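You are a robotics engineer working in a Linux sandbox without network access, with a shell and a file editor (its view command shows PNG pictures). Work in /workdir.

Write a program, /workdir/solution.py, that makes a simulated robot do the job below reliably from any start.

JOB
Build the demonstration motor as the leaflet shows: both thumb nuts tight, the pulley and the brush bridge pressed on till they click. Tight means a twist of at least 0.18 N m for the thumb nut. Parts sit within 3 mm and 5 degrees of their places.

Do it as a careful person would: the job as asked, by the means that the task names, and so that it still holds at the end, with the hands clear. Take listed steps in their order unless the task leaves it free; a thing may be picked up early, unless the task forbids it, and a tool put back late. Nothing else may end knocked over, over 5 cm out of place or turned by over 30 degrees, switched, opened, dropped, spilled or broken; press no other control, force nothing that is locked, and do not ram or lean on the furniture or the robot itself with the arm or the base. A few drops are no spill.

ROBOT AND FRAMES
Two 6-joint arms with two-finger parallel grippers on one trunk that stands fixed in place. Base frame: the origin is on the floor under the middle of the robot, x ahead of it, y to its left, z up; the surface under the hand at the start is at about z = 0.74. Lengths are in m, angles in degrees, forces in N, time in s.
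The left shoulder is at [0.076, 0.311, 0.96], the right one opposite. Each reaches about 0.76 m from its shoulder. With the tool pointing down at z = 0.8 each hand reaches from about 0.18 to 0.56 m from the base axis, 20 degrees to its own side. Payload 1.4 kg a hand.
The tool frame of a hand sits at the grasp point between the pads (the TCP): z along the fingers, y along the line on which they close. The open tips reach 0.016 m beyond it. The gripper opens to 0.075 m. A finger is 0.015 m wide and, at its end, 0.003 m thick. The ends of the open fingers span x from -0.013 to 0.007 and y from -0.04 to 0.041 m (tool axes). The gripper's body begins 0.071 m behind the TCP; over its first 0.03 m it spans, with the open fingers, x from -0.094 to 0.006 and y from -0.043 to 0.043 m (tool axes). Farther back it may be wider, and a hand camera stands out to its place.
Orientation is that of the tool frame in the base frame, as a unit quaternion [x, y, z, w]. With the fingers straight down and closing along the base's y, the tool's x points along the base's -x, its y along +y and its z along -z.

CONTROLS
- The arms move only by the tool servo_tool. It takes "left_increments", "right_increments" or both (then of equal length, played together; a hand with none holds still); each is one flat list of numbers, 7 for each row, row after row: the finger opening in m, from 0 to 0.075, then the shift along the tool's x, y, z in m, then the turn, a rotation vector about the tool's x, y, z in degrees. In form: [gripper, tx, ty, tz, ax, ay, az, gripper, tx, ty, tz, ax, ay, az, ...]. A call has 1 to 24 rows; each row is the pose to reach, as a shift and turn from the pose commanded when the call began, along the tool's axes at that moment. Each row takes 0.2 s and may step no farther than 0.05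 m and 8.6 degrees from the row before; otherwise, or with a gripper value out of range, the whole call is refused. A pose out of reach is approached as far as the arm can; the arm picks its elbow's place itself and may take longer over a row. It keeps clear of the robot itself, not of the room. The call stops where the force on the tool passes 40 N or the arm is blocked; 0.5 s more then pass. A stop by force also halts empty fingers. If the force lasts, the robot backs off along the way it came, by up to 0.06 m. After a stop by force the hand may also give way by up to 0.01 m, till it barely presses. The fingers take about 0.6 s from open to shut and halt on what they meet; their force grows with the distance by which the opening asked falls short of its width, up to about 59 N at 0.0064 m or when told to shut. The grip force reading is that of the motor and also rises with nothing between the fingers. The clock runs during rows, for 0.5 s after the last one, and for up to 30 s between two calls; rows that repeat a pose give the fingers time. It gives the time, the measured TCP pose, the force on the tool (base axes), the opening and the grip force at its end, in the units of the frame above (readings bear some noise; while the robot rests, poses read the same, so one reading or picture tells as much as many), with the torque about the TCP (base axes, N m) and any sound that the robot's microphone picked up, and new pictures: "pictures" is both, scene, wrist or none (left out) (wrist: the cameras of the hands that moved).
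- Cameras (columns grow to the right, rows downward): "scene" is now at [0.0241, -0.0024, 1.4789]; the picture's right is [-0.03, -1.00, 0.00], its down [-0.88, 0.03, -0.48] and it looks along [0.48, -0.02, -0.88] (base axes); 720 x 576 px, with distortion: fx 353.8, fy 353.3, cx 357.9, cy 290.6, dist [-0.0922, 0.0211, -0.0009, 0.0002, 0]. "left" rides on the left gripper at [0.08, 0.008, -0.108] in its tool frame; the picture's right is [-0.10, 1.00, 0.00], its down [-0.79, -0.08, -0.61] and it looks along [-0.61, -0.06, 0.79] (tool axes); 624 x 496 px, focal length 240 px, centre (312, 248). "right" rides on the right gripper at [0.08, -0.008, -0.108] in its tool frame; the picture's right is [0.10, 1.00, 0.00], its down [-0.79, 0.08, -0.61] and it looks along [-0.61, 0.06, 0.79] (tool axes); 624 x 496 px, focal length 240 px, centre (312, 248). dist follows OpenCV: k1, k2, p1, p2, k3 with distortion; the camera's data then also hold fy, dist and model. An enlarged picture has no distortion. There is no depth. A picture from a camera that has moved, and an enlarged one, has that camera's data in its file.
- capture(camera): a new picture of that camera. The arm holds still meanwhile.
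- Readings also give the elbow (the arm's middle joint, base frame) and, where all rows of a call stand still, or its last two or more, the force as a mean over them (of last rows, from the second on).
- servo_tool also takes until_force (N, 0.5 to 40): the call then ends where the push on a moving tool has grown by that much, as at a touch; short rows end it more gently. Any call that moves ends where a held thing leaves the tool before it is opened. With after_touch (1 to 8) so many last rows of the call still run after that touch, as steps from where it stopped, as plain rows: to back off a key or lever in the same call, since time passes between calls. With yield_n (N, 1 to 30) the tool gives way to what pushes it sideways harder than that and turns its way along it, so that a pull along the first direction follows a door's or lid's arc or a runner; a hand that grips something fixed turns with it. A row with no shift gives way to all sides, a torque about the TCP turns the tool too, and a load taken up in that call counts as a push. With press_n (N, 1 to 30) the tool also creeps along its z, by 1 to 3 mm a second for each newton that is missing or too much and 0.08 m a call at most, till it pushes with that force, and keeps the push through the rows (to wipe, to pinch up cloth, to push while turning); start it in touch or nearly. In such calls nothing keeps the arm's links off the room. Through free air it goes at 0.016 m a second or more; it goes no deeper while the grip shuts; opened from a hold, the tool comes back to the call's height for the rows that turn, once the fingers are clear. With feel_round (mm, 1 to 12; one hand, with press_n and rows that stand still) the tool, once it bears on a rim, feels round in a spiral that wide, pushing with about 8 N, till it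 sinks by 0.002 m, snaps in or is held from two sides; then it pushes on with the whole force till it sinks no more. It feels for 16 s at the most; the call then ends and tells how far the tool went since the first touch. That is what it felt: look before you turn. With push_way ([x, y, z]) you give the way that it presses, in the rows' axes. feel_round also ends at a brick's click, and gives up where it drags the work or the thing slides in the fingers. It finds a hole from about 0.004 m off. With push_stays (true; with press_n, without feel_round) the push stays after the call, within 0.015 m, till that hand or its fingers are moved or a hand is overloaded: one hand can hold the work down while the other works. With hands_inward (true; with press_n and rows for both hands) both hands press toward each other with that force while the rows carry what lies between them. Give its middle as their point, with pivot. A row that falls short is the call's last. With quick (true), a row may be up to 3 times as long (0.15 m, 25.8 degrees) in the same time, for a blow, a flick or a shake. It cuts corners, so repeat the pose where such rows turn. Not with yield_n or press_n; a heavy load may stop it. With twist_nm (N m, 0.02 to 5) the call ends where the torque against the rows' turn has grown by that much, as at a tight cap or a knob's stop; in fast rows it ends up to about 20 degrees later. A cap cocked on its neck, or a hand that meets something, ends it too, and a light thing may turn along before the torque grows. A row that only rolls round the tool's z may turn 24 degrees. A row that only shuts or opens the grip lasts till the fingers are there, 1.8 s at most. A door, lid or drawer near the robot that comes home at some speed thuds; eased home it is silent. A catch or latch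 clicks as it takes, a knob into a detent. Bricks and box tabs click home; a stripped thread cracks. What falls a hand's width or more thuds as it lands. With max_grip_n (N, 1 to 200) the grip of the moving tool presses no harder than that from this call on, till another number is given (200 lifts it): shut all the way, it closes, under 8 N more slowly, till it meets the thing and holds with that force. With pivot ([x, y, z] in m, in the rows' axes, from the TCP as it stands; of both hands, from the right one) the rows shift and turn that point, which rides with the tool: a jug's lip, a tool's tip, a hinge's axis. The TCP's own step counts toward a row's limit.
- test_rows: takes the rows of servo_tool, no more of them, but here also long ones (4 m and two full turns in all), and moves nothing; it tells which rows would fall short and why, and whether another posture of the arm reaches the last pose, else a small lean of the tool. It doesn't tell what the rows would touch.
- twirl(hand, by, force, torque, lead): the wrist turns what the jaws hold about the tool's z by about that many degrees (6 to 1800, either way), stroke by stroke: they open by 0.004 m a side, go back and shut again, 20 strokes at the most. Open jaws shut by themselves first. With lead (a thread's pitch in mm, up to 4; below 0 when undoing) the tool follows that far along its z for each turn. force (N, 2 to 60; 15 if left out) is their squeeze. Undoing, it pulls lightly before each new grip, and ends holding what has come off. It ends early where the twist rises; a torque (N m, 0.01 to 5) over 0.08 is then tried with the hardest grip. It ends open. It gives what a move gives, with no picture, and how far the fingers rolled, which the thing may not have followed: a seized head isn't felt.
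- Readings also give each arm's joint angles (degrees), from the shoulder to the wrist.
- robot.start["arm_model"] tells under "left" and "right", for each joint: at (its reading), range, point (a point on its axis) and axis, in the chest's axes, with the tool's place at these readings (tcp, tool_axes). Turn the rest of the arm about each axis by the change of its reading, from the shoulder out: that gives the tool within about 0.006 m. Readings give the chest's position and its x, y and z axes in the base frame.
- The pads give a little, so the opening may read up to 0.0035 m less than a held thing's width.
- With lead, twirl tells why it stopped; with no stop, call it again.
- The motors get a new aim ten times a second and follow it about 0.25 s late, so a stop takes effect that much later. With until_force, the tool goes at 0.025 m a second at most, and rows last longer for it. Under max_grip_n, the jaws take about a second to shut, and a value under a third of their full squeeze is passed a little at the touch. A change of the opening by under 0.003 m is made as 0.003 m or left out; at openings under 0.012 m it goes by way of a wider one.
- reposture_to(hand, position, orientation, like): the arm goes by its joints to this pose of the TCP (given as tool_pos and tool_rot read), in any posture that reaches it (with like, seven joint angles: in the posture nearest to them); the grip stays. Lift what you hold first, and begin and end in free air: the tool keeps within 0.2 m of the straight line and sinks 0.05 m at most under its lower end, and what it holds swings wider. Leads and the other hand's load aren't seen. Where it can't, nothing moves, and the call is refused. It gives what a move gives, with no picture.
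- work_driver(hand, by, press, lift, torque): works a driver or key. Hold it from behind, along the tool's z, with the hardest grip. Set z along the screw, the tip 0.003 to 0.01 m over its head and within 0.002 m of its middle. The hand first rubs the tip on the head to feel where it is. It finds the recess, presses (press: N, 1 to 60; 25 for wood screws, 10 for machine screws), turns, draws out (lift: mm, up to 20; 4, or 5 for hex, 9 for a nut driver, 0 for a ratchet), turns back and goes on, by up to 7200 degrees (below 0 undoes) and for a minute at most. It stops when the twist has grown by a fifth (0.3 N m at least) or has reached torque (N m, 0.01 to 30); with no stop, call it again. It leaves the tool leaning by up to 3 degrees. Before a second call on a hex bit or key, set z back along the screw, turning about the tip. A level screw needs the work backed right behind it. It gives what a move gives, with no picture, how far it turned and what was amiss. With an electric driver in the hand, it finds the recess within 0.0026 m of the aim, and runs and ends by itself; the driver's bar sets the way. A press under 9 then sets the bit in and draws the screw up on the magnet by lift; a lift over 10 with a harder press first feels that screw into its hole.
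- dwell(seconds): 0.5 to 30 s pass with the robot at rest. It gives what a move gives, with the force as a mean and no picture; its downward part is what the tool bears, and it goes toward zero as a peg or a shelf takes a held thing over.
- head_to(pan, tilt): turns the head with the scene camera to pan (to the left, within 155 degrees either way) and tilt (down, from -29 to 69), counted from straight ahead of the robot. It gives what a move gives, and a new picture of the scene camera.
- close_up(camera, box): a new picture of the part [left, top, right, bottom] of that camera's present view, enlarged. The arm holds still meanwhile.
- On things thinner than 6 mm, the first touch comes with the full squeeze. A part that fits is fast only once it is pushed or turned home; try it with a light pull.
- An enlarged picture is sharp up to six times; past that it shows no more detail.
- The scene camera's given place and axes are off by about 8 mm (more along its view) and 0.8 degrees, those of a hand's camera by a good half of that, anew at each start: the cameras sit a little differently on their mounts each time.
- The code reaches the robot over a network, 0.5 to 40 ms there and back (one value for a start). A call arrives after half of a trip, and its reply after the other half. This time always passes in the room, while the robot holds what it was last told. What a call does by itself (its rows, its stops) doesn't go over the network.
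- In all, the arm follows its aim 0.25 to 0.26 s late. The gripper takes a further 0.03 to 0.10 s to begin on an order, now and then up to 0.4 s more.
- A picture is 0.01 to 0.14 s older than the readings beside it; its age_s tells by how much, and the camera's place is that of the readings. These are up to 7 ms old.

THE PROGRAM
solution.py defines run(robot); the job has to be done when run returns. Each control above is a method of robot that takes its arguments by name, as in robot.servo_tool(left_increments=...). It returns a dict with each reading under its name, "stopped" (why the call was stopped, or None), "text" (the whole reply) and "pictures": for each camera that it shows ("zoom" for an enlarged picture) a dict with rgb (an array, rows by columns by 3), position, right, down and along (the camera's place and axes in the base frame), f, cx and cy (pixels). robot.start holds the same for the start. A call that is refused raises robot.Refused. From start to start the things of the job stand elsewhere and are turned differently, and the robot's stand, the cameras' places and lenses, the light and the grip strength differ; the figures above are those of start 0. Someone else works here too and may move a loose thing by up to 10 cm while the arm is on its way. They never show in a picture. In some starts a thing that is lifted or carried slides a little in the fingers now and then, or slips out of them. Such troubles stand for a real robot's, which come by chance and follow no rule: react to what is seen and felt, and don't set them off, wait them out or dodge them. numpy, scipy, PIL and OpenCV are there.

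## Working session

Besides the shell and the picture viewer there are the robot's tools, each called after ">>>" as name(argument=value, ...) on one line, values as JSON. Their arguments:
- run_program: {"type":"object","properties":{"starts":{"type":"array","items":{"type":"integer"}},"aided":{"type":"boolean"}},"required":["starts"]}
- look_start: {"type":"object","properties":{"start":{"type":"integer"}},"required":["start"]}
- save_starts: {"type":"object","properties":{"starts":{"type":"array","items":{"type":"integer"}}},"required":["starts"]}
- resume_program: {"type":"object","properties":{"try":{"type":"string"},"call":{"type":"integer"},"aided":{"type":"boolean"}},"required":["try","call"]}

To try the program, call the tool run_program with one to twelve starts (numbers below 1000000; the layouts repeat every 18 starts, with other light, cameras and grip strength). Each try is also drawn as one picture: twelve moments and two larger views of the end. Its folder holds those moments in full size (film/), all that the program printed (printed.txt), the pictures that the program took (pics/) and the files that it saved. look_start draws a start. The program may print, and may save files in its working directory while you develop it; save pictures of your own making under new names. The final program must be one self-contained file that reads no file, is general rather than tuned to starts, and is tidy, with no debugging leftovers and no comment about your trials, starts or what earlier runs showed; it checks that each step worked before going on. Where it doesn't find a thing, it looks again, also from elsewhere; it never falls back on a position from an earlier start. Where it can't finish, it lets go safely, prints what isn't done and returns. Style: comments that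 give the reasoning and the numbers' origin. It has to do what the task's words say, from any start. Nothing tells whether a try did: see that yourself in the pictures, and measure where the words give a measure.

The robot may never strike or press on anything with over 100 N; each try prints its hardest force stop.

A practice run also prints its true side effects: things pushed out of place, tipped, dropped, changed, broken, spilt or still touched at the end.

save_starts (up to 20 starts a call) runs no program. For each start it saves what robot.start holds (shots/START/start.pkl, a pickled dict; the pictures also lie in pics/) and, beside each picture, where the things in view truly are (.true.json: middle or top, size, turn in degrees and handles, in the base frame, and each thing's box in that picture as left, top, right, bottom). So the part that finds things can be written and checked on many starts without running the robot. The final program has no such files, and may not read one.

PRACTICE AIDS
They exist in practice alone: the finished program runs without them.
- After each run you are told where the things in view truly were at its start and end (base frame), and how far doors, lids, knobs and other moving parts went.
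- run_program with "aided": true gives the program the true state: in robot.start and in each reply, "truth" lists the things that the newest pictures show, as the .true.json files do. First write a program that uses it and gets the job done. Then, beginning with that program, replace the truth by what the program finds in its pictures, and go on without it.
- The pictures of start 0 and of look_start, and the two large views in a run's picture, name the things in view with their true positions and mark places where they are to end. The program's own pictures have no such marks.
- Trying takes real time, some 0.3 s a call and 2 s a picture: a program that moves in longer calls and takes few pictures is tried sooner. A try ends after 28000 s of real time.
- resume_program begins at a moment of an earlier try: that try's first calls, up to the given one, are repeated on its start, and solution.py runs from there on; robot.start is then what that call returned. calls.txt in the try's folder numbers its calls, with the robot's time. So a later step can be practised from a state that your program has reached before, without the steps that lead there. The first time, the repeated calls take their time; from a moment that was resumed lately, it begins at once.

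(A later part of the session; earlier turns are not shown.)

```bash
cd /workdir && ls -la . src exp runs | head -120 && wc -l src/*.py
```

```text
.:
total 48
drwxr-xr-x  8 agent agent 4096 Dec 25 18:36 .
drwxr-xr-x 22 root  root  4096 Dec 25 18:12 ..
drwxr-xr-x  2 agent agent 4096 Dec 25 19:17 exp
drwxr-xr-x  2 agent agent 4096 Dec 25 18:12 pics
drwxr-xr-x 30 agent agent 4096 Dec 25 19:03 runs
drwxr-xr-x 20 agent agent 4096 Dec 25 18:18 shots
-rw-r--r--  1 agent agent 8320 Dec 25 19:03 solution.py
drwxr-xr-x  2 agent agent 4096 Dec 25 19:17 src
drwxr-xr-x  3 agent agent 4096 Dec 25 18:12 start0

exp:
total 364
drwxr-xr-x 2 agent agent   4096 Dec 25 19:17 .
drwxr-xr-x 8 agent agent   4096 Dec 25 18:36 ..
-rw-r--r-- 1 agent agent    601 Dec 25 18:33 an3.py
-rw-r--r-- 1 agent agent    826 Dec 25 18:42 an4.py
-rw-r--r-- 1 agent agent 183044 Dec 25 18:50 an5.pkl
-rw-r--r-- 1 agent agent   1133 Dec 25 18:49 an5.py
-rw-r--r-- 1 agent agent   1908 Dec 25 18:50 an6.py
-rw-r--r-- 1 agent agent   1644 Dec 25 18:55 an7.py
-rw-r--r-- 1 agent agent   1949 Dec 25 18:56 an8.pkl
-rw-r--r-- 1 agent agent   2321 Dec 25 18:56 an8.py
-rw-r--r-- 1 agent agent    323 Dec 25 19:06 an9.py
-rw-r--r-- 1 agent agent    271 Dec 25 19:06 an9b.py
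-rw-r--r-- 1 agent agent   2478 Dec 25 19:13 col.py
-rw-r--r-- 1 agent agent   2331 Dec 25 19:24 det.py
-rw-r--r-- 1 agent agent   5229 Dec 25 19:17 dev.py
-rw-r--r-- 1 agent agent   1206 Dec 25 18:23 e1.py
-rw-r--r-- 1 agent agent   2081 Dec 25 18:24 e2.py
-rw-r--r-- 1 agent agent   1515 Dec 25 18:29 e3.py
-rw-r--r-- 1 agent agent    860 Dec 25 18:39 e4.py
-rw-r--r-- 1 agent agent    997 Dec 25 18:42 e5.py
-rw-r--r-- 1 agent agent    632 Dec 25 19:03 e6.py
-rw-r--r-- 1 agent agent    881 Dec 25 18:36 g1.py
-rw-r--r-- 1 agent agent   2176 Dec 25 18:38 g2.py
-rw-r--r-- 1 agent agent   2439 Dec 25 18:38 g3.py
-rw-r--r-- 1 agent agent    876 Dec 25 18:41 g4.py
-rw-r--r-- 1 agent agent   2030 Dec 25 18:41 g5.py
-rw-r--r-- 1 agent agent    591 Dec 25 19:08 g6.py
-rw-r--r-- 1 agent agent   2679 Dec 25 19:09 g7.py
-rw-r--r-- 1 agent agent    749 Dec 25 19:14 g8.py
-rw-r--r-- 1 agent agent   3394 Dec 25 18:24 h.py
-rw-r--r-- 1 agent agent  42714 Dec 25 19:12 lab.pkl
-rw-r--r-- 1 agent agent   1301 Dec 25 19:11 lab.py
-rw-r--r-- 1 agent agent   1506 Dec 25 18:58 lay.py
-rw-r--r-- 1 agent agent    596 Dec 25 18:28 mont.py
-rw-r--r-- 1 agent agent    884 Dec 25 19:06 plot.py
-rw-r--r-- 1 agent agent    565 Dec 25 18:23 t_kin.py

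runs:
total 120
drwxr-xr-x 30 agent agent 4096 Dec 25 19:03 .
drwxr-xr-x  8 agent agent 4096 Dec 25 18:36 ..
drwxr-xr-x  4 agent agent 4096 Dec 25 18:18 002_start0
drwxr-xr-x  4 agent agent 4096 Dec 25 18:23 003_start0
drwxr-xr-x  4 agent agent 4096 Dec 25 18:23 003_start1
drwxr-xr-x  4 agent agent 4096 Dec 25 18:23 003_start2
drwxr-xr-x  4 agent agent 4096 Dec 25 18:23 003_start3
drwxr-xr-x  4 agent agent 4096 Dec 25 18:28 004_start0
drwxr-xr-x  4 agent agent 4096 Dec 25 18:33 005_start1
drwxr-xr-x  4 agent agent 4096 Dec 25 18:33 005_start10
drwxr-xr-x  4 agent agent 4096 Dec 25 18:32 005_start11
drwxr-xr-x  4 agent agent 4096 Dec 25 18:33 005_start12
drwxr-xr-x  4 agent agent 4096 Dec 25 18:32 005_start2
drwxr-xr-x  4 agent agent 4096 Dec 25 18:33 005_start3
drwxr-xr-x  4 agent agent 4096 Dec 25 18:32 005_start4
drwxr-xr-x  4 agent agent 4096 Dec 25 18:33 005_start5
drwxr-xr-x  4 agent agent 4096 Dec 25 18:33 005_start6
drwxr-xr-x  4 agent agent 4096 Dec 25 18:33 005_start7
drwxr-xr-x  4 agent agent 4096 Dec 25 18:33 005_start8
drwxr-xr-x  4 agent agent 4096 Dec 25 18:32 005_start9
drwxr-xr-x  4 agent agent 4096 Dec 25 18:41 006_start13
drwxr-xr-x  4 agent agent 4096 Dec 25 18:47 007_start13
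drwxr-xr-x  4 agent agent 4096 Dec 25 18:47 007_start14
drwxr-xr-x  4 agent agent 4096 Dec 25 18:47 007_start15
drwxr-xr-x  4 agent agent 4096 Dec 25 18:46 007_start16
drwxr-xr-x  4 agent agent 4096 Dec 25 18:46 007_start17
drwxr-xr-x  4 agent agent 4096 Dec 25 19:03 008_start0
drwxr-xr-x  4 agent agent 4096 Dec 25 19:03 008_start1
drwxr-xr-x  4 agent agent 4096 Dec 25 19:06 009_start0
drwxr-xr-x  4 agent agent 4096 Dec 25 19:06 009_start1

src:
total 60
drwxr-xr-x 2 agent agent  4096 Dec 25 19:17 .
drwxr-xr-x 8 agent agent  4096 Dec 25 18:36 ..
-rw-r--r-- 1 agent agent  4609 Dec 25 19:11 a_kin.py
-rw-r--r-- 1 agent agent  4392 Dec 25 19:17 b_model.py
-rw-r--r-- 1 agent agent  7959 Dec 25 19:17 c_parts.py
-rw-r--r-- 1 agent agent 11857 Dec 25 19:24 d_vision.py
-rw-r--r-- 1 agent agent 13498 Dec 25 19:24 e_world.py
  140 src/a_kin.py
   96 src/b_model.py
  176 src/c_parts.py
  243 src/d_vision.py
  245 src/e_world.py
  900 total
```

```bash
cd /workdir && cat src/a_kin.py src/b_model.py
```

```text
import math

import cv2
import numpy as np
from scipy.spatial import ConvexHull
from scipy.spatial.transform import Rotation

MM = 0.001
UP = np.array([0.0, 0.0, 1.0])


# ---------------------------------------------------------------- poses

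def pose(p=(0, 0, 0), R=None):
    T = np.eye(4)
    T[:3, 3] = p
    if R is not None:
        T[:3, :3] = R
    return T


def rot(axis, deg):
    c, s = math.cos(math.radians(deg)), math.sin(math.radians(deg))
    i, j = {'x': (1, 2), 'y': (2, 0), 'z': (0, 1)}[axis]
    T = np.eye(4)
    T[i, i], T[i, j], T[j, i], T[j, j] = c, -s, s, c
    return T


def inv(T):
    return pose(-T[:3, :3].T @ T[:3, 3], T[:3, :3].T)


def apply(T, P):
    return np.asarray(P) @ T[:3, :3].T + T[:3, 3]


def rotvec(R):
    return Rotation.from_matrix(R[:3, :3]).as_rotvec()


def turn(v):
    return cv2.Rodrigues(np.asarray(v, float))[0]


def unit(v):
    return np.asarray(v, float) / np.linalg.norm(v)


def wrap(deg, period=360.0):
    return (deg + period / 2) % period - period / 2


def gap(A, B):
    """Distance (m) and angle (degrees) between two poses."""
    c = (np.sum(A[:3, :3] * B[:3, :3]) - 1) / 2
    return float(np.linalg.norm(A[:3, 3] - B[:3, 3])), math.degrees(math.acos(min(1.0, max(-1.0, c))))


def blend(A, B, t):
    return pose(A[:3, 3] + t * (B[:3, 3] - A[:3, 3]), A[:3, :3] @ turn(t * rotvec(A[:3, :3].T @ B[:3, :3])))


def shifted(T, d):
    return pose(T[:3, 3] + d, T[:3, :3])


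def level(v, to=UP):
    """The smallest rotation that turns the direction v up (or to another direction)."""
    axis = np.cross(v, to)
    angle = math.atan2(np.linalg.norm(axis), np.dot(v, to))
    if np.linalg.norm(axis) < 1e-9:
        axis = np.cross(v, (0.6, 0.8, 0.0))
    return turn(unit(axis) * angle)


def yaw_of(T):
    return math.degrees(math.atan2(T[1, 0], T[0, 0]))


DOWN = rot('y', 180)        # fingers straight down, closing along the base's y


# ---------------------------------------------------------------- kinematics
# Link lengths are those of robot.start["arm_model"] at a square posture. Joint angles are
# kept in the right arm's signs; the left arm reads joints 1, 5 and 6 the other way round.

SHOULDER_Z, SHOULDER_R, UPPER_ARM, WRIST = 0.96, 0.02, 0.264, 0.074
FOREARM, FOREARM_BEND = math.hypot(0.245, 0.06), math.degrees(math.atan2(0.06, 0.245))
TCP_FROM_WRIST = np.array([0.044, 0.0, 0.1663])
Q_LOW = np.array([-148.0, -88, 2, -88, 2, -118])
Q_HIGH = np.array([148.0, 118, 175, 88, 178, 118])
SIDE = {'left': 1, 'right': -1}


def joints_read(hand, reading):
    q = np.delete(np.array(reading[hand + '_joint angles'], float), 2)
    return q if hand == 'right' else np.array([-q[0], q[1], q[2], q[3], 180 - q[4], -q[5]])


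def links(hand, q):
    """Frames at the shoulder, the elbow, the wrist's pitch joint, its middle and the TCP."""
    shoulder = pose((0.06, 0.3 * SIDE[hand], SHOULDER_Z)) @ rot('z', q[0]) @ pose((SHOULDER_R, 0, 0)) @ rot('y', q[1])
    elbow = shoulder @ pose((0, 0, UPPER_ARM)) @ rot('y', q[2] - 90)
    pitch = elbow @ pose((0.245, 0, 0.06)) @ rot('y', q[3] - 90)
    wrist = pitch @ pose((0, 0, -WRIST)) @ rot('x', 90 - q[4])
    return shoulder, elbow, pitch, wrist, wrist @ rot('z', -q[5]) @ DOWN @ pose(TCP_FROM_WRIST)


def fk(hand, q):
    return links(hand, q)[-1]


def ik(hand, T):
    """Elbow-up joint angles for a TCP pose, or None where the arm is too short."""
    w = T[:3, 3] - T[:3, :3] @ TCP_FROM_WRIST - (0.06, 0.3 * SIDE[hand], SHOULDER_Z)
    q1 = math.atan2(w[1], w[0])
    out, side = np.array([math.cos(q1), math.sin(q1), 0]), np.array([-math.sin(q1), math.cos(q1), 0])
    z = T[:3, 2]
    pitch = math.atan2(-z[2], z @ out)
    r = math.hypot(w[0], w[1]) - SHOULDER_R - WRIST * math.cos(pitch)
    h = w[2] + WRIST * math.sin(pitch)
    c = (r * r + h * h - UPPER_ARM ** 2 - FOREARM ** 2) / (2 * UPPER_ARM * FOREARM)
    if abs(c) > 1:
        return None
    bend = math.acos(c)
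    q2 = math.degrees(math.atan2(r, h) - math.atan2(FOREARM * math.sin(bend), UPPER_ARM + FOREARM * c))
    q3 = math.degrees(bend) + FOREARM_BEND
    q4 = wrap(math.degrees(pitch) + 90 - q2 - q3)
    q5 = 90 - math.degrees(math.asin(max(-1.0, min(1.0, z @ side))))
    x0 = -math.sin(pitch) * out - math.cos(pitch) * UP
    q6 = math.degrees(math.atan2(np.cross(x0, T[:3, 0]) @ z, x0 @ T[:3, 0]))
    return np.array([math.degrees(q1), q2, q3, q4, q5, q6])


def slack(q):
    """Degrees left to the nearest joint limit; a nearly straight elbow counts as one."""
    if q is None:
        return -90.0
    return float(min(np.min(q - Q_LOW), np.min(Q_HIGH - q), q[2] - FOREARM_BEND - 12))


# ---------------------------------------------------------------- shapes

class Shape:
    """A thing as points along its edges (to fit it to pictures) and convex solids (to tell
    what hides or touches what). Sizes are given in mm and kept in m."""

    def __init__(self, step=2.0):
        self.step, self.rows, self.solids = step, [], []

    def edge(self, a, b, n1, n2, sharp=True, bevel=0.0, step=None):
        """A straight edge between two faces. One that isn't sharp shows only as an outline."""
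        a, b = np.array(a, float), np.array(b, float)
        length = np.linalg.norm(b - a)
        n = max(1, int(length / (step or self.step) + 0.5))
        for t in (np.arange(n) + 0.5) / n:
            self.rows.append(np.r_[(a + t * (b - a)) * MM, (b - a) / length, n1, n2, sharp, bevel * MM])

    def solid(self, corners):
        V = np.array(corners, float) * MM
        planes = np.unique(ConvexHull(V).equations.round(7), axis=0)
        self.solids.append((planes, V))

    def block(self, x0, x1, y0, y1, z0, z1):
        self.solid([(x, y, z) for x in (x0, x1) for y in (y0, y1) for z in (z0, z1)])

    def prism(self, outline, lo, hi, axis=2, bevel=0.0, ends=(0, 1), step=None):
        """Edges of a counter-clockwise outline drawn out along an axis."""
        def at(p, h):
            return np.roll([p[0], p[1], h], axis - 2)
        pts = np.array(outline, float)
        sides = [at(unit((q[1] - p[1], p[0] - q[0])), 0) for p, q in zip(pts, np.roll(pts, -1, 0))]
        for i, (p, q) in enumerate(zip(pts, np.roll(pts, -1, 0))):
            for k in ends:
                self.edge(at(p, (lo, hi)[k]), at(q, (lo, hi)[k]), sides[i], at((0, 0), 2 * k - 1), True, bevel, step)
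            sharp = sides[i] @ sides[i - 1] < 0.8
            self.edge(at(p, lo), at(p, hi), sides[i], sides[i - 1], sharp, bevel * sharp, step)

    def box(self, x0, x1, y0, y1, z0, z1, **how):
        self.prism([(x0, y0), (x1, y0), (x1, y1), (x0, y1)], z0, z1, **how)
        self.block(x0, x1, y0, y1, z0, z1)

    def cylinder(self, r, lo, hi, centre=(0, 0), axis=2, n=20, ends=(0, 1), step=None):
        self.prism(circle(r, n) + centre, lo, hi, axis, ends=ends, step=step)
        self.solid([np.roll([*p, h], axis - 2) for p in circle(r, min(n, 10)) + centre for h in (lo, hi)])

    def ring(self, r, h, facing, centre=(0, 0), axis=2):
        """The rim of a hole in a flat face."""
        pts = [np.roll([*p, h], axis - 2) for p in circle(r, 12) * 1.035 + centre]
        normal = np.roll([0, 0, facing], axis - 2)
        for p, q in zip(pts, pts[1:] + pts[:1]):
            self.edge(p, q, normal, normal, step=99)

    def done(self):
        A = np.array(self.rows).reshape(-1, 14)
        self.P, self.D, self.N1, self.N2 = A[:, 0:3], A[:, 3:6], A[:, 6:9], A[:, 9:12]
        self.sharp, self.bevel = A[:, 12] > 0, A[:, 13]
        self.corners = np.vstack([V for _, V in self.solids])
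        spread = np.random.default_rng(0).uniform(self.corners.min(0), self.corners.max(0), (2000, 3))
        self.filling = spread[depth_in(self, spread) > 0.0008][:60]
        self.sides = {}
        del self.rows
        return self

    def exposed(self, way):
        """Which edge points the shape itself leaves in sight from about this direction."""
        key = tuple(np.rint(4 * way).astype(int))
        if key not in self.sides:
            self.sides[key] = ~hidden(unit(key), self.P, [(self, np.eye(4))])
        return self.sides[key]


def circle(r, n):
    a = np.arange(n) * 2 * np.pi / n
    return r * np.c_[np.cos(a), np.sin(a)]


def depth_in(shape, P):
    """How deep (m) points lie in a shape; outside, about their distance from it, below 0."""
    return -np.min([(P @ planes[:, :3].T + planes[:, 3]).max(1) for planes, _ in shape.solids], axis=0)


def hidden(eye, P, things, margin=0.0004):
    """Which points lie behind a solid of the (shape, pose) pairs, seen from the eye."""
    out = np.zeros(len(P), bool)
    for shape, T in things:
        back = inv(T)
        o, Q = apply(back, eye), apply(back, P)
        for planes, _ in shape.solids:
            start = (planes[:, :3] @ o + planes[:, 3] + margin)[:, None]
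            rate = planes[:, :3] @ (Q - o).T
            rate[np.abs(rate) < 1e-12] = 1e-12
            t = -start / rate
            out |= np.where(rate < 0, t, 0).max(0) < np.where(rate > 0, t, 1).min(0)
    return out
```

```bash
cd /workdir && cat src/c_parts.py
```

```text
# ---------------------------------------------------------------- the kit and the hand
# All sizes in mm, measured by fitting these shapes to enlarged pictures. The base's frame lies
# on its plate: x toward the pulley's end, y toward the blue pocket and the threaded studs.

TABLE, BOARD, PLATE = 0.74, 0.746, 0.758        # heights of the three surfaces (m)
POST_X, ROD_Y, ROD_TOP, STUD_TOP = 70, 16, 64, 73
PIN_X, PIN_Y, PIN_TOP = -41, 19, 13.5
POCKET_X, POCKET_Y, POCKET_TOP = 12, 36, 12.2
AXIS_Z = 50.4                                   # the shaft in the posts' slots


def make_base():
    s = Shape(3)
    s.box(-125, 125, -65, 65, -14.7, 0, bevel=1.5, step=6)
    s.block(-120, 120, -60, 60, -18, -14)
    for x in (-POST_X, POST_X):
        for y, top in ((-ROD_Y, ROD_TOP), (ROD_Y, STUD_TOP)):
            s.cylinder(2.9, 3, top - 1.5, (x, y), ends=())
            s.ring(1.75, top, 1, (x, y))
    for y in (-PIN_Y, PIN_Y):
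        s.cylinder(1.9, 1, PIN_TOP - 2, (PIN_X, y), ends=())
    for y in (-POCKET_Y, POCKET_Y):
        x0, x1, y0, y1 = POCKET_X - 29.4, POCKET_X + 29.4, y - 14.4, y + 14.4
        s.prism([(x0, y0), (x1, y0), (x1, y1), (x0, y1)], 0, POCKET_TOP)
        s.prism([(x0 + 3.8, y0 + 3.8), (x0 + 3.8, y1 - 3.8), (x1 - 3.8, y1 - 3.8), (x1 - 3.8, y0 + 3.8)], 0, 8, ends=(0,))
        for wall in ((x0, x1, y0, y0 + 3.8), (x0, x1, y1 - 3.8, y1), (x0, x0 + 3.8, y0, y1), (x1 - 3.8, x1, y0, y1)):
            s.block(*wall, 0, POCKET_TOP - 0.8)
    for x in (-108, -90):                       # the two terminals
        s.cylinder(6.1, 0, 4, (x, -48), n=12)
        s.cylinder(4.5, 4, 12.2, (x, -48), n=12, ends=(1,))
    return s.done()


def make_post():
    s = Shape(2)
    s.prism([(-26, 0), (26, 0), (26, 54), (5.5, 54), (3.4, 51.5), (3.4, 47.4), (-3.4, 47.4), (-3.4, 51.5),
             (-5.5, 54), (-26, 54)], -9, 9, axis=0)
    s.block(-9, 9, -26, 26, 0, 47.4)
    for k in (-1, 1):
        s.solid([(x, k * y, z) for x in (-9, 9) for y, z in ((26, 0), (26, 54), (5.5, 54), (3.4, 51.5), (3.4, 0))])
        s.ring(3.5, 54, 1, (0, k * ROD_Y))
        s.ring(3.5, 0, -1, (0, k * ROD_Y))
    return s.done()


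def make_bar():
    s = Shape(2)
    s.box(-9, 9, -26, 26, 0, 12, bevel=0.5)
    for y in (-ROD_Y, ROD_Y):
        s.ring(3.5, 12, 1, (0, y))
        s.ring(3.5, 0, -1, (0, y))
    return s.done()


def make_magnet():
    s = Shape(2.5)
    s.box(-25, 25, -10, 10, 0, 70, bevel=1.0)
    return s.done()


def make_nut():
    s = Shape(2)
    s.cylinder(12.8, 3, 15, n=28)
    s.cylinder(8, 0, 3, ends=(0,))
    s.ring(3.2, 15, 1)
    return s.done()


def make_pulley():
    s = Shape(2)
    s.cylinder(17, 0, 4.9, n=32)
    s.cylinder(13.3, 4.9, 10.1, ends=())
    s.cylinder(17, 10.1, 15, n=32)
    s.ring(3.2, 15, 1)
    s.ring(3.2, 0, -1)
    return s.done()


def make_armature():
    """Along z, from the commutator's end to the pulley's; 0 is midway between the spacers."""
    s = Shape(2)
    for r, lo, hi, ends in ((2.9, -85, -60.8, (0,)), (5.9, -60.8, -52.6, (0,)), (6.85, -52.6, -30.3, (0, 1)),
                            (2.9, -30.3, -22, ()), (5.9, 46, 60.8, (1,)), (2.9, 60.8, 81.7, ()),
                            (4.9, 81.7, 86.7, (0, 1)), (2.9, 86.7, 100, (1,))):
        s.cylinder(r, lo, hi, ends=ends)
    s.cylinder(22.2, -13.2, 37.3, n=36)
    s.solid([(*p, z) for z, r in ((-22, 10), (-17, 19), (41, 19), (46, 10)) for p in circle(r, 10)])
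    return s.done()


def make_cradle():
    """The two wooden rests, in the frame of an armature that lies with its x down."""
    s = Shape(6)
    for z in (-70, 70):
        s.box(-3, 30, -20, 20, z - 7, z + 7)
    return s.done()


def make_bridge():
    s = Shape(2.5)
    s.prism([(-26, 0), (-12, 0), (-12, 66.5), (12, 66.5), (12, 0), (26, 0), (26, 80), (-26, 80)], -8, 8, axis=0)
    s.block(-8, 8, -26, 26, 66.5, 80)
    for k in (-1, 1):
        s.block(-8, 8, k * 12, k * 26, 0, 68)
        s.block(-4, 4, k * 7, k * 12, 45, 56)       # the brushes
        s.ring(2.4, 0, -1, (0, k * PIN_Y))
    return s.done()


def make_fingers(half):
    """Both fingers in the tool's frame, each half (mm) from the middle: thin plates with a
    straight edge on the camera's side and a slanting one on the other."""
    s = Shape(1.5)
    cuts = [(16, -4.9, 0, 2.7), (-10.7, -25.4, 0, 7.6), (-45, -60, 4.6, 20.8)]    # z, back x, inner y, outer y
    for side in (-1, 1):
        rims = [np.array([(7, half + y0, z), (7, half + y1, z), (x, half + y1, z), (x, half + y0, z)]) * (1, side, 1)
                for z, x, y0, y1 in cuts]
        for A, B in zip(rims, rims[1:]):
            s.solid(np.vstack([A, B]))
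            faces = [unit(np.cross(A[(i + 1) % 4] - A[i], B[i] - A[i])) for i in range(4)]
            faces = [n * np.sign(n @ (a - A.mean(0))) for n, a in zip(faces, A)]
            for i in range(4):
                s.edge(A[i], B[i], faces[i], faces[i - 1], sharp=False)
                if A is rims[0]:
                    s.edge(A[i], A[(i + 1) % 4], faces[i], (0, 0, 1), sharp=False, step=1)
        s.solid([(x, side * (half + y), z) for z, back, out in ((-45, -60, 21), (-56, -90, 29), (-68, -90, 29))
                 for x in (8, back) for y in (0, out)])
    s.block(-94, 9, -45, 45, -84, -58)
    s.block(-76, -12, -32, 32, -160, -84)
    return s.done()


class Kind:
    """A kind of thing. paint tells its colour from the tones (see tones). round: it may stand
    turned any way about its z. flips: it looks the same upside down. tilts: the angles between
    its z and the vertical at which it may be found."""

    def __init__(self, name, shape, paint, round=False, flips=False, tilts=None):
        self.name, self.shape, self.paint, self.round, self.flips = name, shape, paint, round, flips
        self.low, self.high = shape.corners.min(0), shape.corners.max(0)
        self.middle, self.size = (self.low + self.high) / 2, self.high - self.low
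        self.radius = np.linalg.norm(shape.corners - self.middle, axis=1).max()
        ups = [(math.sin(t) * math.cos(a), math.sin(t) * math.sin(a), math.cos(t))
               for t in np.radians(tilts or range(0, 91 if flips else 181, 15))
               for a in ([0] if round else np.linspace(-np.pi / 2, np.pi / 2, 1 + 2 * int(6 * math.sin(t) + 0.5)))]
        self.attitudes = np.array([rot('z', yaw)[:3, :3] @ level(up) for up in ups
                                   for yaw in range(0, 1 if round and abs(up[2]) > 0.999 else 360, 4 if tilts else 10)])


# The colour limits lie between the clusters that the kit's paints form in the tones.
BASE = Kind('base', make_base(), lambda r, b, v: (abs(r) < 0.12) & (abs(b) < 0.12) & (v > -0.5), tilts=(0,))
POST = Kind('post', make_post(), lambda r, b, v: (v < -0.8) & (r < 0.15) & (abs(b) < 0.3))
BAR = Kind('bar', make_bar(), lambda r, b, v: (abs(r + 0.02) < 0.06) & (abs(b - 0.07) < 0.05) & (v > -0.6) | (v > 0.3) & (b > -0.1),
           flips=True)
NUT = Kind('nut', make_nut(), lambda r, b, v: (b < -0.55) & (r < 0.4) | (v > 0.3) & (b < -0.15), round=True)
PULLEY = Kind('pulley', make_pulley(), lambda r, b, v: (b < -0.8) & (abs(r - 0.22) < 0.15) & (v > -0.5), round=True, flips=True)
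ARMATURE = Kind('armature', make_armature(), lambda r, b, v: (r > 0.3) & (b < -0.5) & (r > -0.42 * b) | (v < -0.6) & (b < 0.15) & (r > -0.1),
                round=True, tilts=(80, 90, 100))
RED = Kind('red magnet', make_magnet(), lambda r, b, v: (r > 0.65) & (b > -0.3), flips=True)
BLUE = Kind('blue magnet', make_magnet(), lambda r, b, v: (r < -0.28) & (b > 0.4), flips=True)
BRIDGE = Kind('bridge', make_bridge(), lambda r, b, v: (abs(r - 0.47) < 0.14) & (abs(b + 0.33) < 0.15) & (v < -0.3))
CRADLE = make_cradle()


def is_table(r, b, v):
    return (abs(r + 0.2) < 0.07) & (abs(b - 0.21) < 0.07) & (v > -0.9)


def is_green_board(r, b, v):
    return (abs(r + 0.37) < 0.07) & (abs(b + 0.13) < 0.07) & (v > -0.9)


def is_cream_board(r, b, v):
    return (abs(r - 0.01) < 0.06) & (abs(b + 0.04) < 0.06) & (v > -0.6)
```

```bash
cd /workdir && cat src/d_vision.py
```

```text
# ---------------------------------------------------------------- fitting shapes to pictures

def camera_of(picture):
    u, _, vt = np.linalg.svd(np.array([picture['right'], picture['down'], picture['along']]).T)
    return pose(picture['position'], u @ vt)


class View:
    """An undistorted picture with its camera's pose."""

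    def __init__(self, picture, T=None, white=None):
        self.rgb, self.white = np.asarray(picture['rgb']), white
        self.f, self.c = picture['f'], np.array([picture['cx'], picture['cy']]) - 0.5
        self.T = camera_of(picture) if T is None else T
        self.eye = self.T[:3, 3]
        self.size = np.array(self.rgb.shape[1::-1])
        self.blurred = {}

    def project(self, P):
        X = (np.asarray(P) - self.eye) @ self.T[:3, :3]
        return self.c + self.f * X[..., :2] / np.maximum(X[..., 2:], 1e-4)

    def ray(self, uv):
        uv = np.asarray(uv, float)
        return np.concatenate([(uv - self.c) / self.f, np.ones_like(uv[..., :1])], -1) @ self.T[:3, :3].T

    def on_level(self, uv, z):
        d = self.ray(uv)
        return self.eye + d * (z - self.eye[2]) / d[..., 2:]

    def inside(self, uv, border=4):
        return np.all((uv > border) & (uv < self.size - 1 - border), axis=-1)

    def around(self, P, half, grain):
        """The picture within half (m) of a point, redrawn at grain (m) to the pixel."""
        zoom = (P - self.eye) @ self.T[:3, 2] / (self.f * grain)
        n = int(2 * half / grain)
        shift = n / 2 - zoom * self.project(P)
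        source = self.rgb if zoom > 0.75 else self.smooth(0.4 / zoom)
        rgb = cv2.warpAffine(source, np.c_[zoom * np.eye(2), shift], (n, n), borderMode=cv2.BORDER_REPLICATE)
        cx, cy = zoom * self.c + shift + 0.5
        return View({'rgb': rgb, 'f': self.f * zoom, 'cx': cx, 'cy': cy}, self.T, self.white)

    def tones(self):
        if 'tones' not in self.blurred:
            self.blurred['tones'] = tones(self.smooth(1), np.float32(self.white))
        return self.blurred['tones']

    def smooth(self, sigma):
        sigma = round(sigma * 2) / 2
        if sigma not in self.blurred:
            self.blurred[sigma] = cv2.GaussianBlur(self.rgb.astype(np.float32), (0, 0), sigma)
        return self.blurred[sigma]


def outline(shape, T, eye):
    """Points and directions (base frame) of the edges that face the eye, and their indices."""
    to_eye = apply(inv(T), eye) - shape.P
    to_eye /= np.linalg.norm(to_eye, axis=1, keepdims=True)
    a, b = (shape.N1 * to_eye).sum(1), (shape.N2 * to_eye).sum(1)
    keep = np.flatnonzero(np.where(shape.sharp, np.maximum(a, b) > 0.06, a * b < 0))
    P, D, both = shape.P[keep], shape.D[keep], shape.N1[keep] + shape.N2[keep]
    # A rounded edge shows where the sight line grazes it, or else at the middle of its arc.
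    graze = np.cross(D, to_eye[keep])
    graze *= np.sign((graze * both).sum(1, keepdims=True))
    out = np.where((a * b < 0)[keep, None], graze, both)
    P = P + shape.bevel[keep, None] * (out / (np.linalg.norm(out, axis=1, keepdims=True) + 1e-9) - both)
    return apply(T, P), D @ T[:3, :3].T, keep


def normals(view, P, D):
    uv = view.project(P)
    t = view.project(P + 1e-4 * D) - uv
    t /= np.linalg.norm(t, axis=-1, keepdims=True) + 1e-12
    return uv, np.stack([-t[..., 1], t[..., 0]], -1)


def in_sight(shape, T, view, others=()):
    """The edge points that the picture can show: places, pixels, normals and indices."""
    P, D, index = outline(shape, T, view.eye)
    uv, n = normals(view, P, D)
    ok = view.inside(uv)
    ok[ok] = ~hidden(view.eye, apply(T, shape.P[index[ok]]), [(shape, T), *others])
    return P[ok], uv[ok], n[ok], index[ok]


def steps_across(view, uv, n, reach):
    """Up to three steps in tone along each normal: their offsets (px) and how sure each is."""
    pitch = max(1.0, reach / 12)
    s = np.arange(-int(reach / pitch) - 2, int(reach / pitch) + 3) * pitch
    t = np.c_[n[:, 1], -n[:, 0]]
    image, profile = view.smooth(max(1.0, 0.7 * pitch)), 0
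    for k in (-3, -1, 1, 3):
        grid = (uv[:, None] + s[:, None] * n[:, None] + k * math.sqrt(pitch) * t[:, None]).astype(np.float32)
        profile = profile + cv2.remap(image, grid, None, cv2.INTER_LINEAR, borderMode=cv2.BORDER_REPLICATE) / 4
    g = np.linalg.norm(profile[:, 2:] - profile[:, :-2], axis=2) / 2
    left, mid, right = g[:, :-2], g[:, 1:-1], g[:, 2:]
    peak = np.where((mid > left) & (mid >= right), mid, 0)
    where = s[2:-2] + pitch * 0.5 * (left - right) / np.minimum(left - 2 * mid + right, -1e-9) * (peak > 0)
    peak = peak / (profile[:, 2:-2].mean(2) + 24)       # as contrast, so dim light changes nothing
    best = np.argsort(-peak, axis=1)[:, :3]
    peak = np.take_along_axis(peak, best, 1)
    return np.take_along_axis(where, best, 1), peak ** 3 / (peak ** 3 + 0.028 ** 3)


class Fit:
    """A fitted pose; support is the share of the edge points in sight that found a step."""

    def __init__(self, T, support=0.0, count=0, info=None):
        self.T, self.support, self.count, self.info = T, support, count, info


def fit(shape, T, views, others=(), reach=0.004, prior=None, stop=0.7):
    """Moves the pose till the shape's edges lie on steps in the pictures, from a wide search
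    (reach, m) down to a narrow one. others: (shape, pose) pairs that may hide it.
    prior: (pose, 6 standard deviations: m along, then degrees about the base's axes)."""
    middle = shape.corners.mean(0)
    T0, spread = prior or (T, (0.02, 0.02, 0.02, 20, 20, 20))
    stiff = 1 / (np.array(spread) * np.r_[1, 1, 1, [np.pi / 180] * 3]) ** 2
    scale = [v.f / max(np.linalg.norm(apply(T, middle) - v.eye), 0.05) for v in views]
    width, last = reach, False
    while not last:
        last = width * max(scale) <= 4.5 * stop
        seen = []
        for view, px in zip(views, scale):
            P, uv, n, _ = in_sight(shape, T, view, others)
            if len(P) > 3:
                r = max(width * px, 3.0)
                seen.append((view, apply(inv(T), P), uv, n, *steps_across(view, uv, n, r), r))
        if not seen:
            return Fit(T)
        for shrink in (0.5, 0.4, 0.3, 0.25):
            c = apply(T, middle)
            H = np.diag(stiff)
            g = stiff * np.r_[apply(T0, middle) - c, rotvec(T0[:3, :3] @ T[:3, :3].T)]
            found = count = 0
            for view, local, uv, n, offset, sure, r in seen:
                P = apply(T, local)
                X = (P - view.eye) @ view.T[:3, :3]
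                miss = offset - ((view.project(P) - uv) * n).sum(1, keepdims=True)
                sigma = max(r * shrink, stop)
                w = sure * np.exp(-0.5 * (miss / sigma) ** 2)
                w /= w.sum(1, keepdims=True) + 0.15
                d = (np.c_[n, -(n * X[:, :2]).sum(1) / X[:, 2]] * (view.f / X[:, 2:])) @ view.T[:3, :3].T
                J = np.c_[d, np.cross(P - c, d)]
                # Neighbouring points err together, so each counts as a fraction of a measurement.
                H += 0.2 / sigma ** 2 * (J.T * w.sum(1)) @ J
                g += 0.2 / sigma ** 2 * J.T @ (w * miss).sum(1)
                found += (sure * np.exp(-0.5 * (miss / (2 * stop)) ** 2)).max(1).sum()
                count += len(P)
            x = np.linalg.solve(H, g)
            T = pose(c + x[:3], turn(x[3:])) @ pose(-c) @ T
        width *= 0.55
    return Fit(T, found / count, count, H)


def edge_maps(view):
    """For each of 8 directions, how surely a step across it lies within a pixel or two."""
    image = view.smooth(0.5)
    gx, gy = (cv2.Sobel(image, -1, i, 1 - i, scale=1 / 8) / (image.mean(2, keepdims=True) + 24) for i in (1, 0))
    a, b = (gx * gx - gy * gy).sum(2), (2 * gx * gy).sum(2)
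    maps = []
    for t in np.arange(8) * np.pi / 4:
        g = np.maximum(a * math.cos(t) + b * math.sin(t) - 0.6 * np.hypot(a, b), 0) / 0.4
        maps.append(cv2.GaussianBlur(cv2.dilate(g / (g + 0.05 ** 2), np.ones((2, 2))), (0, 0), 0.9))
    return np.array(maps, np.float32)


def tones(rgb, white):
    """Logarithms of red over green, of blue over green and of brightness, all against the white
    of the base's plate, so that the light's colour and strength drop out."""
    A = np.log((rgb / white + 0.03) / 1.03)
    return A[..., 0] - A[..., 1], A[..., 2] - A[..., 1], A.max(-1)


def covered(view, things):
    """The pixels that the solids of these (shape, pose) pairs cover."""
    mask = np.zeros(view.size[::-1], np.uint8)
    for shape, T in things:
        for _, corners in shape.solids:
            uv = np.clip(view.project(apply(T, corners)), -9000, 9000)
            cv2.fillConvexPoly(mask, cv2.convexHull(np.rint(uv).astype(np.int32)), 1)
    return mask


def search(kind, attitudes, view, centre, reach, others=(), keep=4):
    """The likeliest poses of a thing whose middle shows within reach (m) of centre. Every
    attitude is slid over the picture and scored by the steps under its edges and the colour
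    within it; what the others hide counts neither way."""
    shape, grain = kind.shape, max(0.0008, kind.radius / 50)
    n = int(reach / grain / 2) + 1
    v = view.around(centre, 1.4 * kind.radius + (2 * n + 4) * grain, grain)
    painted = kind.paint(*v.tones()).astype(np.float32)
    maps = np.concatenate([edge_maps(v), cv2.GaussianBlur(painted, (0, 0), 1)[None]])
    maps[:, (covered(v, others) > 0) & (painted == 0)] = 0.3
    slides = np.lib.stride_tricks.sliding_window_view(maps, (4 * n + 1, 4 * n + 1), axis=(1, 2))[..., ::2, ::2]

    def cells(P):
        uv = v.project(centre + (P - kind.middle) @ attitudes.transpose(0, 2, 1))
        return uv, np.clip(np.rint(uv - 2 * n).astype(int), 0, slides.shape[1] - 1)
    some = np.random.default_rng(0).permutation(len(shape.P))[:max(160, 100000 // len(attitudes))]
    to_eye = unit(v.eye - centre) @ attitudes
    a, b = to_eye @ shape.N1[some].T, to_eye @ shape.N2[some].T
    shown = np.where(shape.sharp[some], np.maximum(a, b) > 0.1, a * b < 0)
    weight = np.where(a * b < 0, 1.0, 0.5).astype(np.float32)      # outlines show better than folds
    uv, cell = cells(shape.P[some])
    t = cells(shape.P[some] + 1e-4 * shape.D[some])[0] - uv
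    way = np.rint(np.arctan2(t[..., 0], -t[..., 1]) * 8 / np.pi).astype(int) % 8
    within = cells(shape.filling[:25])[1]
    found = []
    for i in range(len(attitudes)):
        k = shown[i] & shape.exposed(to_eye[i])[some]
        score = weight[i, k] @ slides[way[i, k], cell[i, k, 1], cell[i, k, 0]].reshape(-1, (2 * n + 1) ** 2)
        score *= 0.3 + slides[8, within[i, :, 1], within[i, :, 0]].sum(0).ravel() / 25
        row, col = divmod(score.argmax(), 2 * n + 1)
        found.append((score.max() / (weight[i, k].sum() + 1) ** 0.8, i, 2 * (col - n), 2 * (row - n)))
    poses = []
    for _, i, du, dv in sorted(found, reverse=True)[:40 * keep]:
        T = pose(v.on_level(v.project(centre) + (du, dv), centre[2]), attitudes[i]) @ pose(-kind.middle)
        if all(apart(kind, T, other) > 0.25 * kind.radius for other in poses):
            poses.append(T)
            if len(poses) == keep:
                break
    return poses


def apart(kind, A, B):
    """How far (m) two poses of a part lie apart, not counting the turns that don't show."""
    if kind.round:
        ends = kind.middle + np.outer((-1, 1), UP) * kind.radius
        a, b = apply(A, ends), apply(B, ends)
        return min(np.linalg.norm(a - c, axis=1).max() for c in (b, b[::-1])[:1 + kind.flips])
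    a = apply(A, kind.shape.corners)
    return min(np.linalg.norm(a - apply(B @ S, kind.shape.corners), axis=1).max()
               for S in twins(kind)[:1 if kind is BASE else 4])


def twins(kind):
    """The half turns after which a part looks as before."""
    axes = 'zxy' if kind.flips else 'z'
    return [np.eye(4)] + [pose(kind.middle) @ rot(axis, 180) @ pose(-kind.middle) for axis in axes]
```

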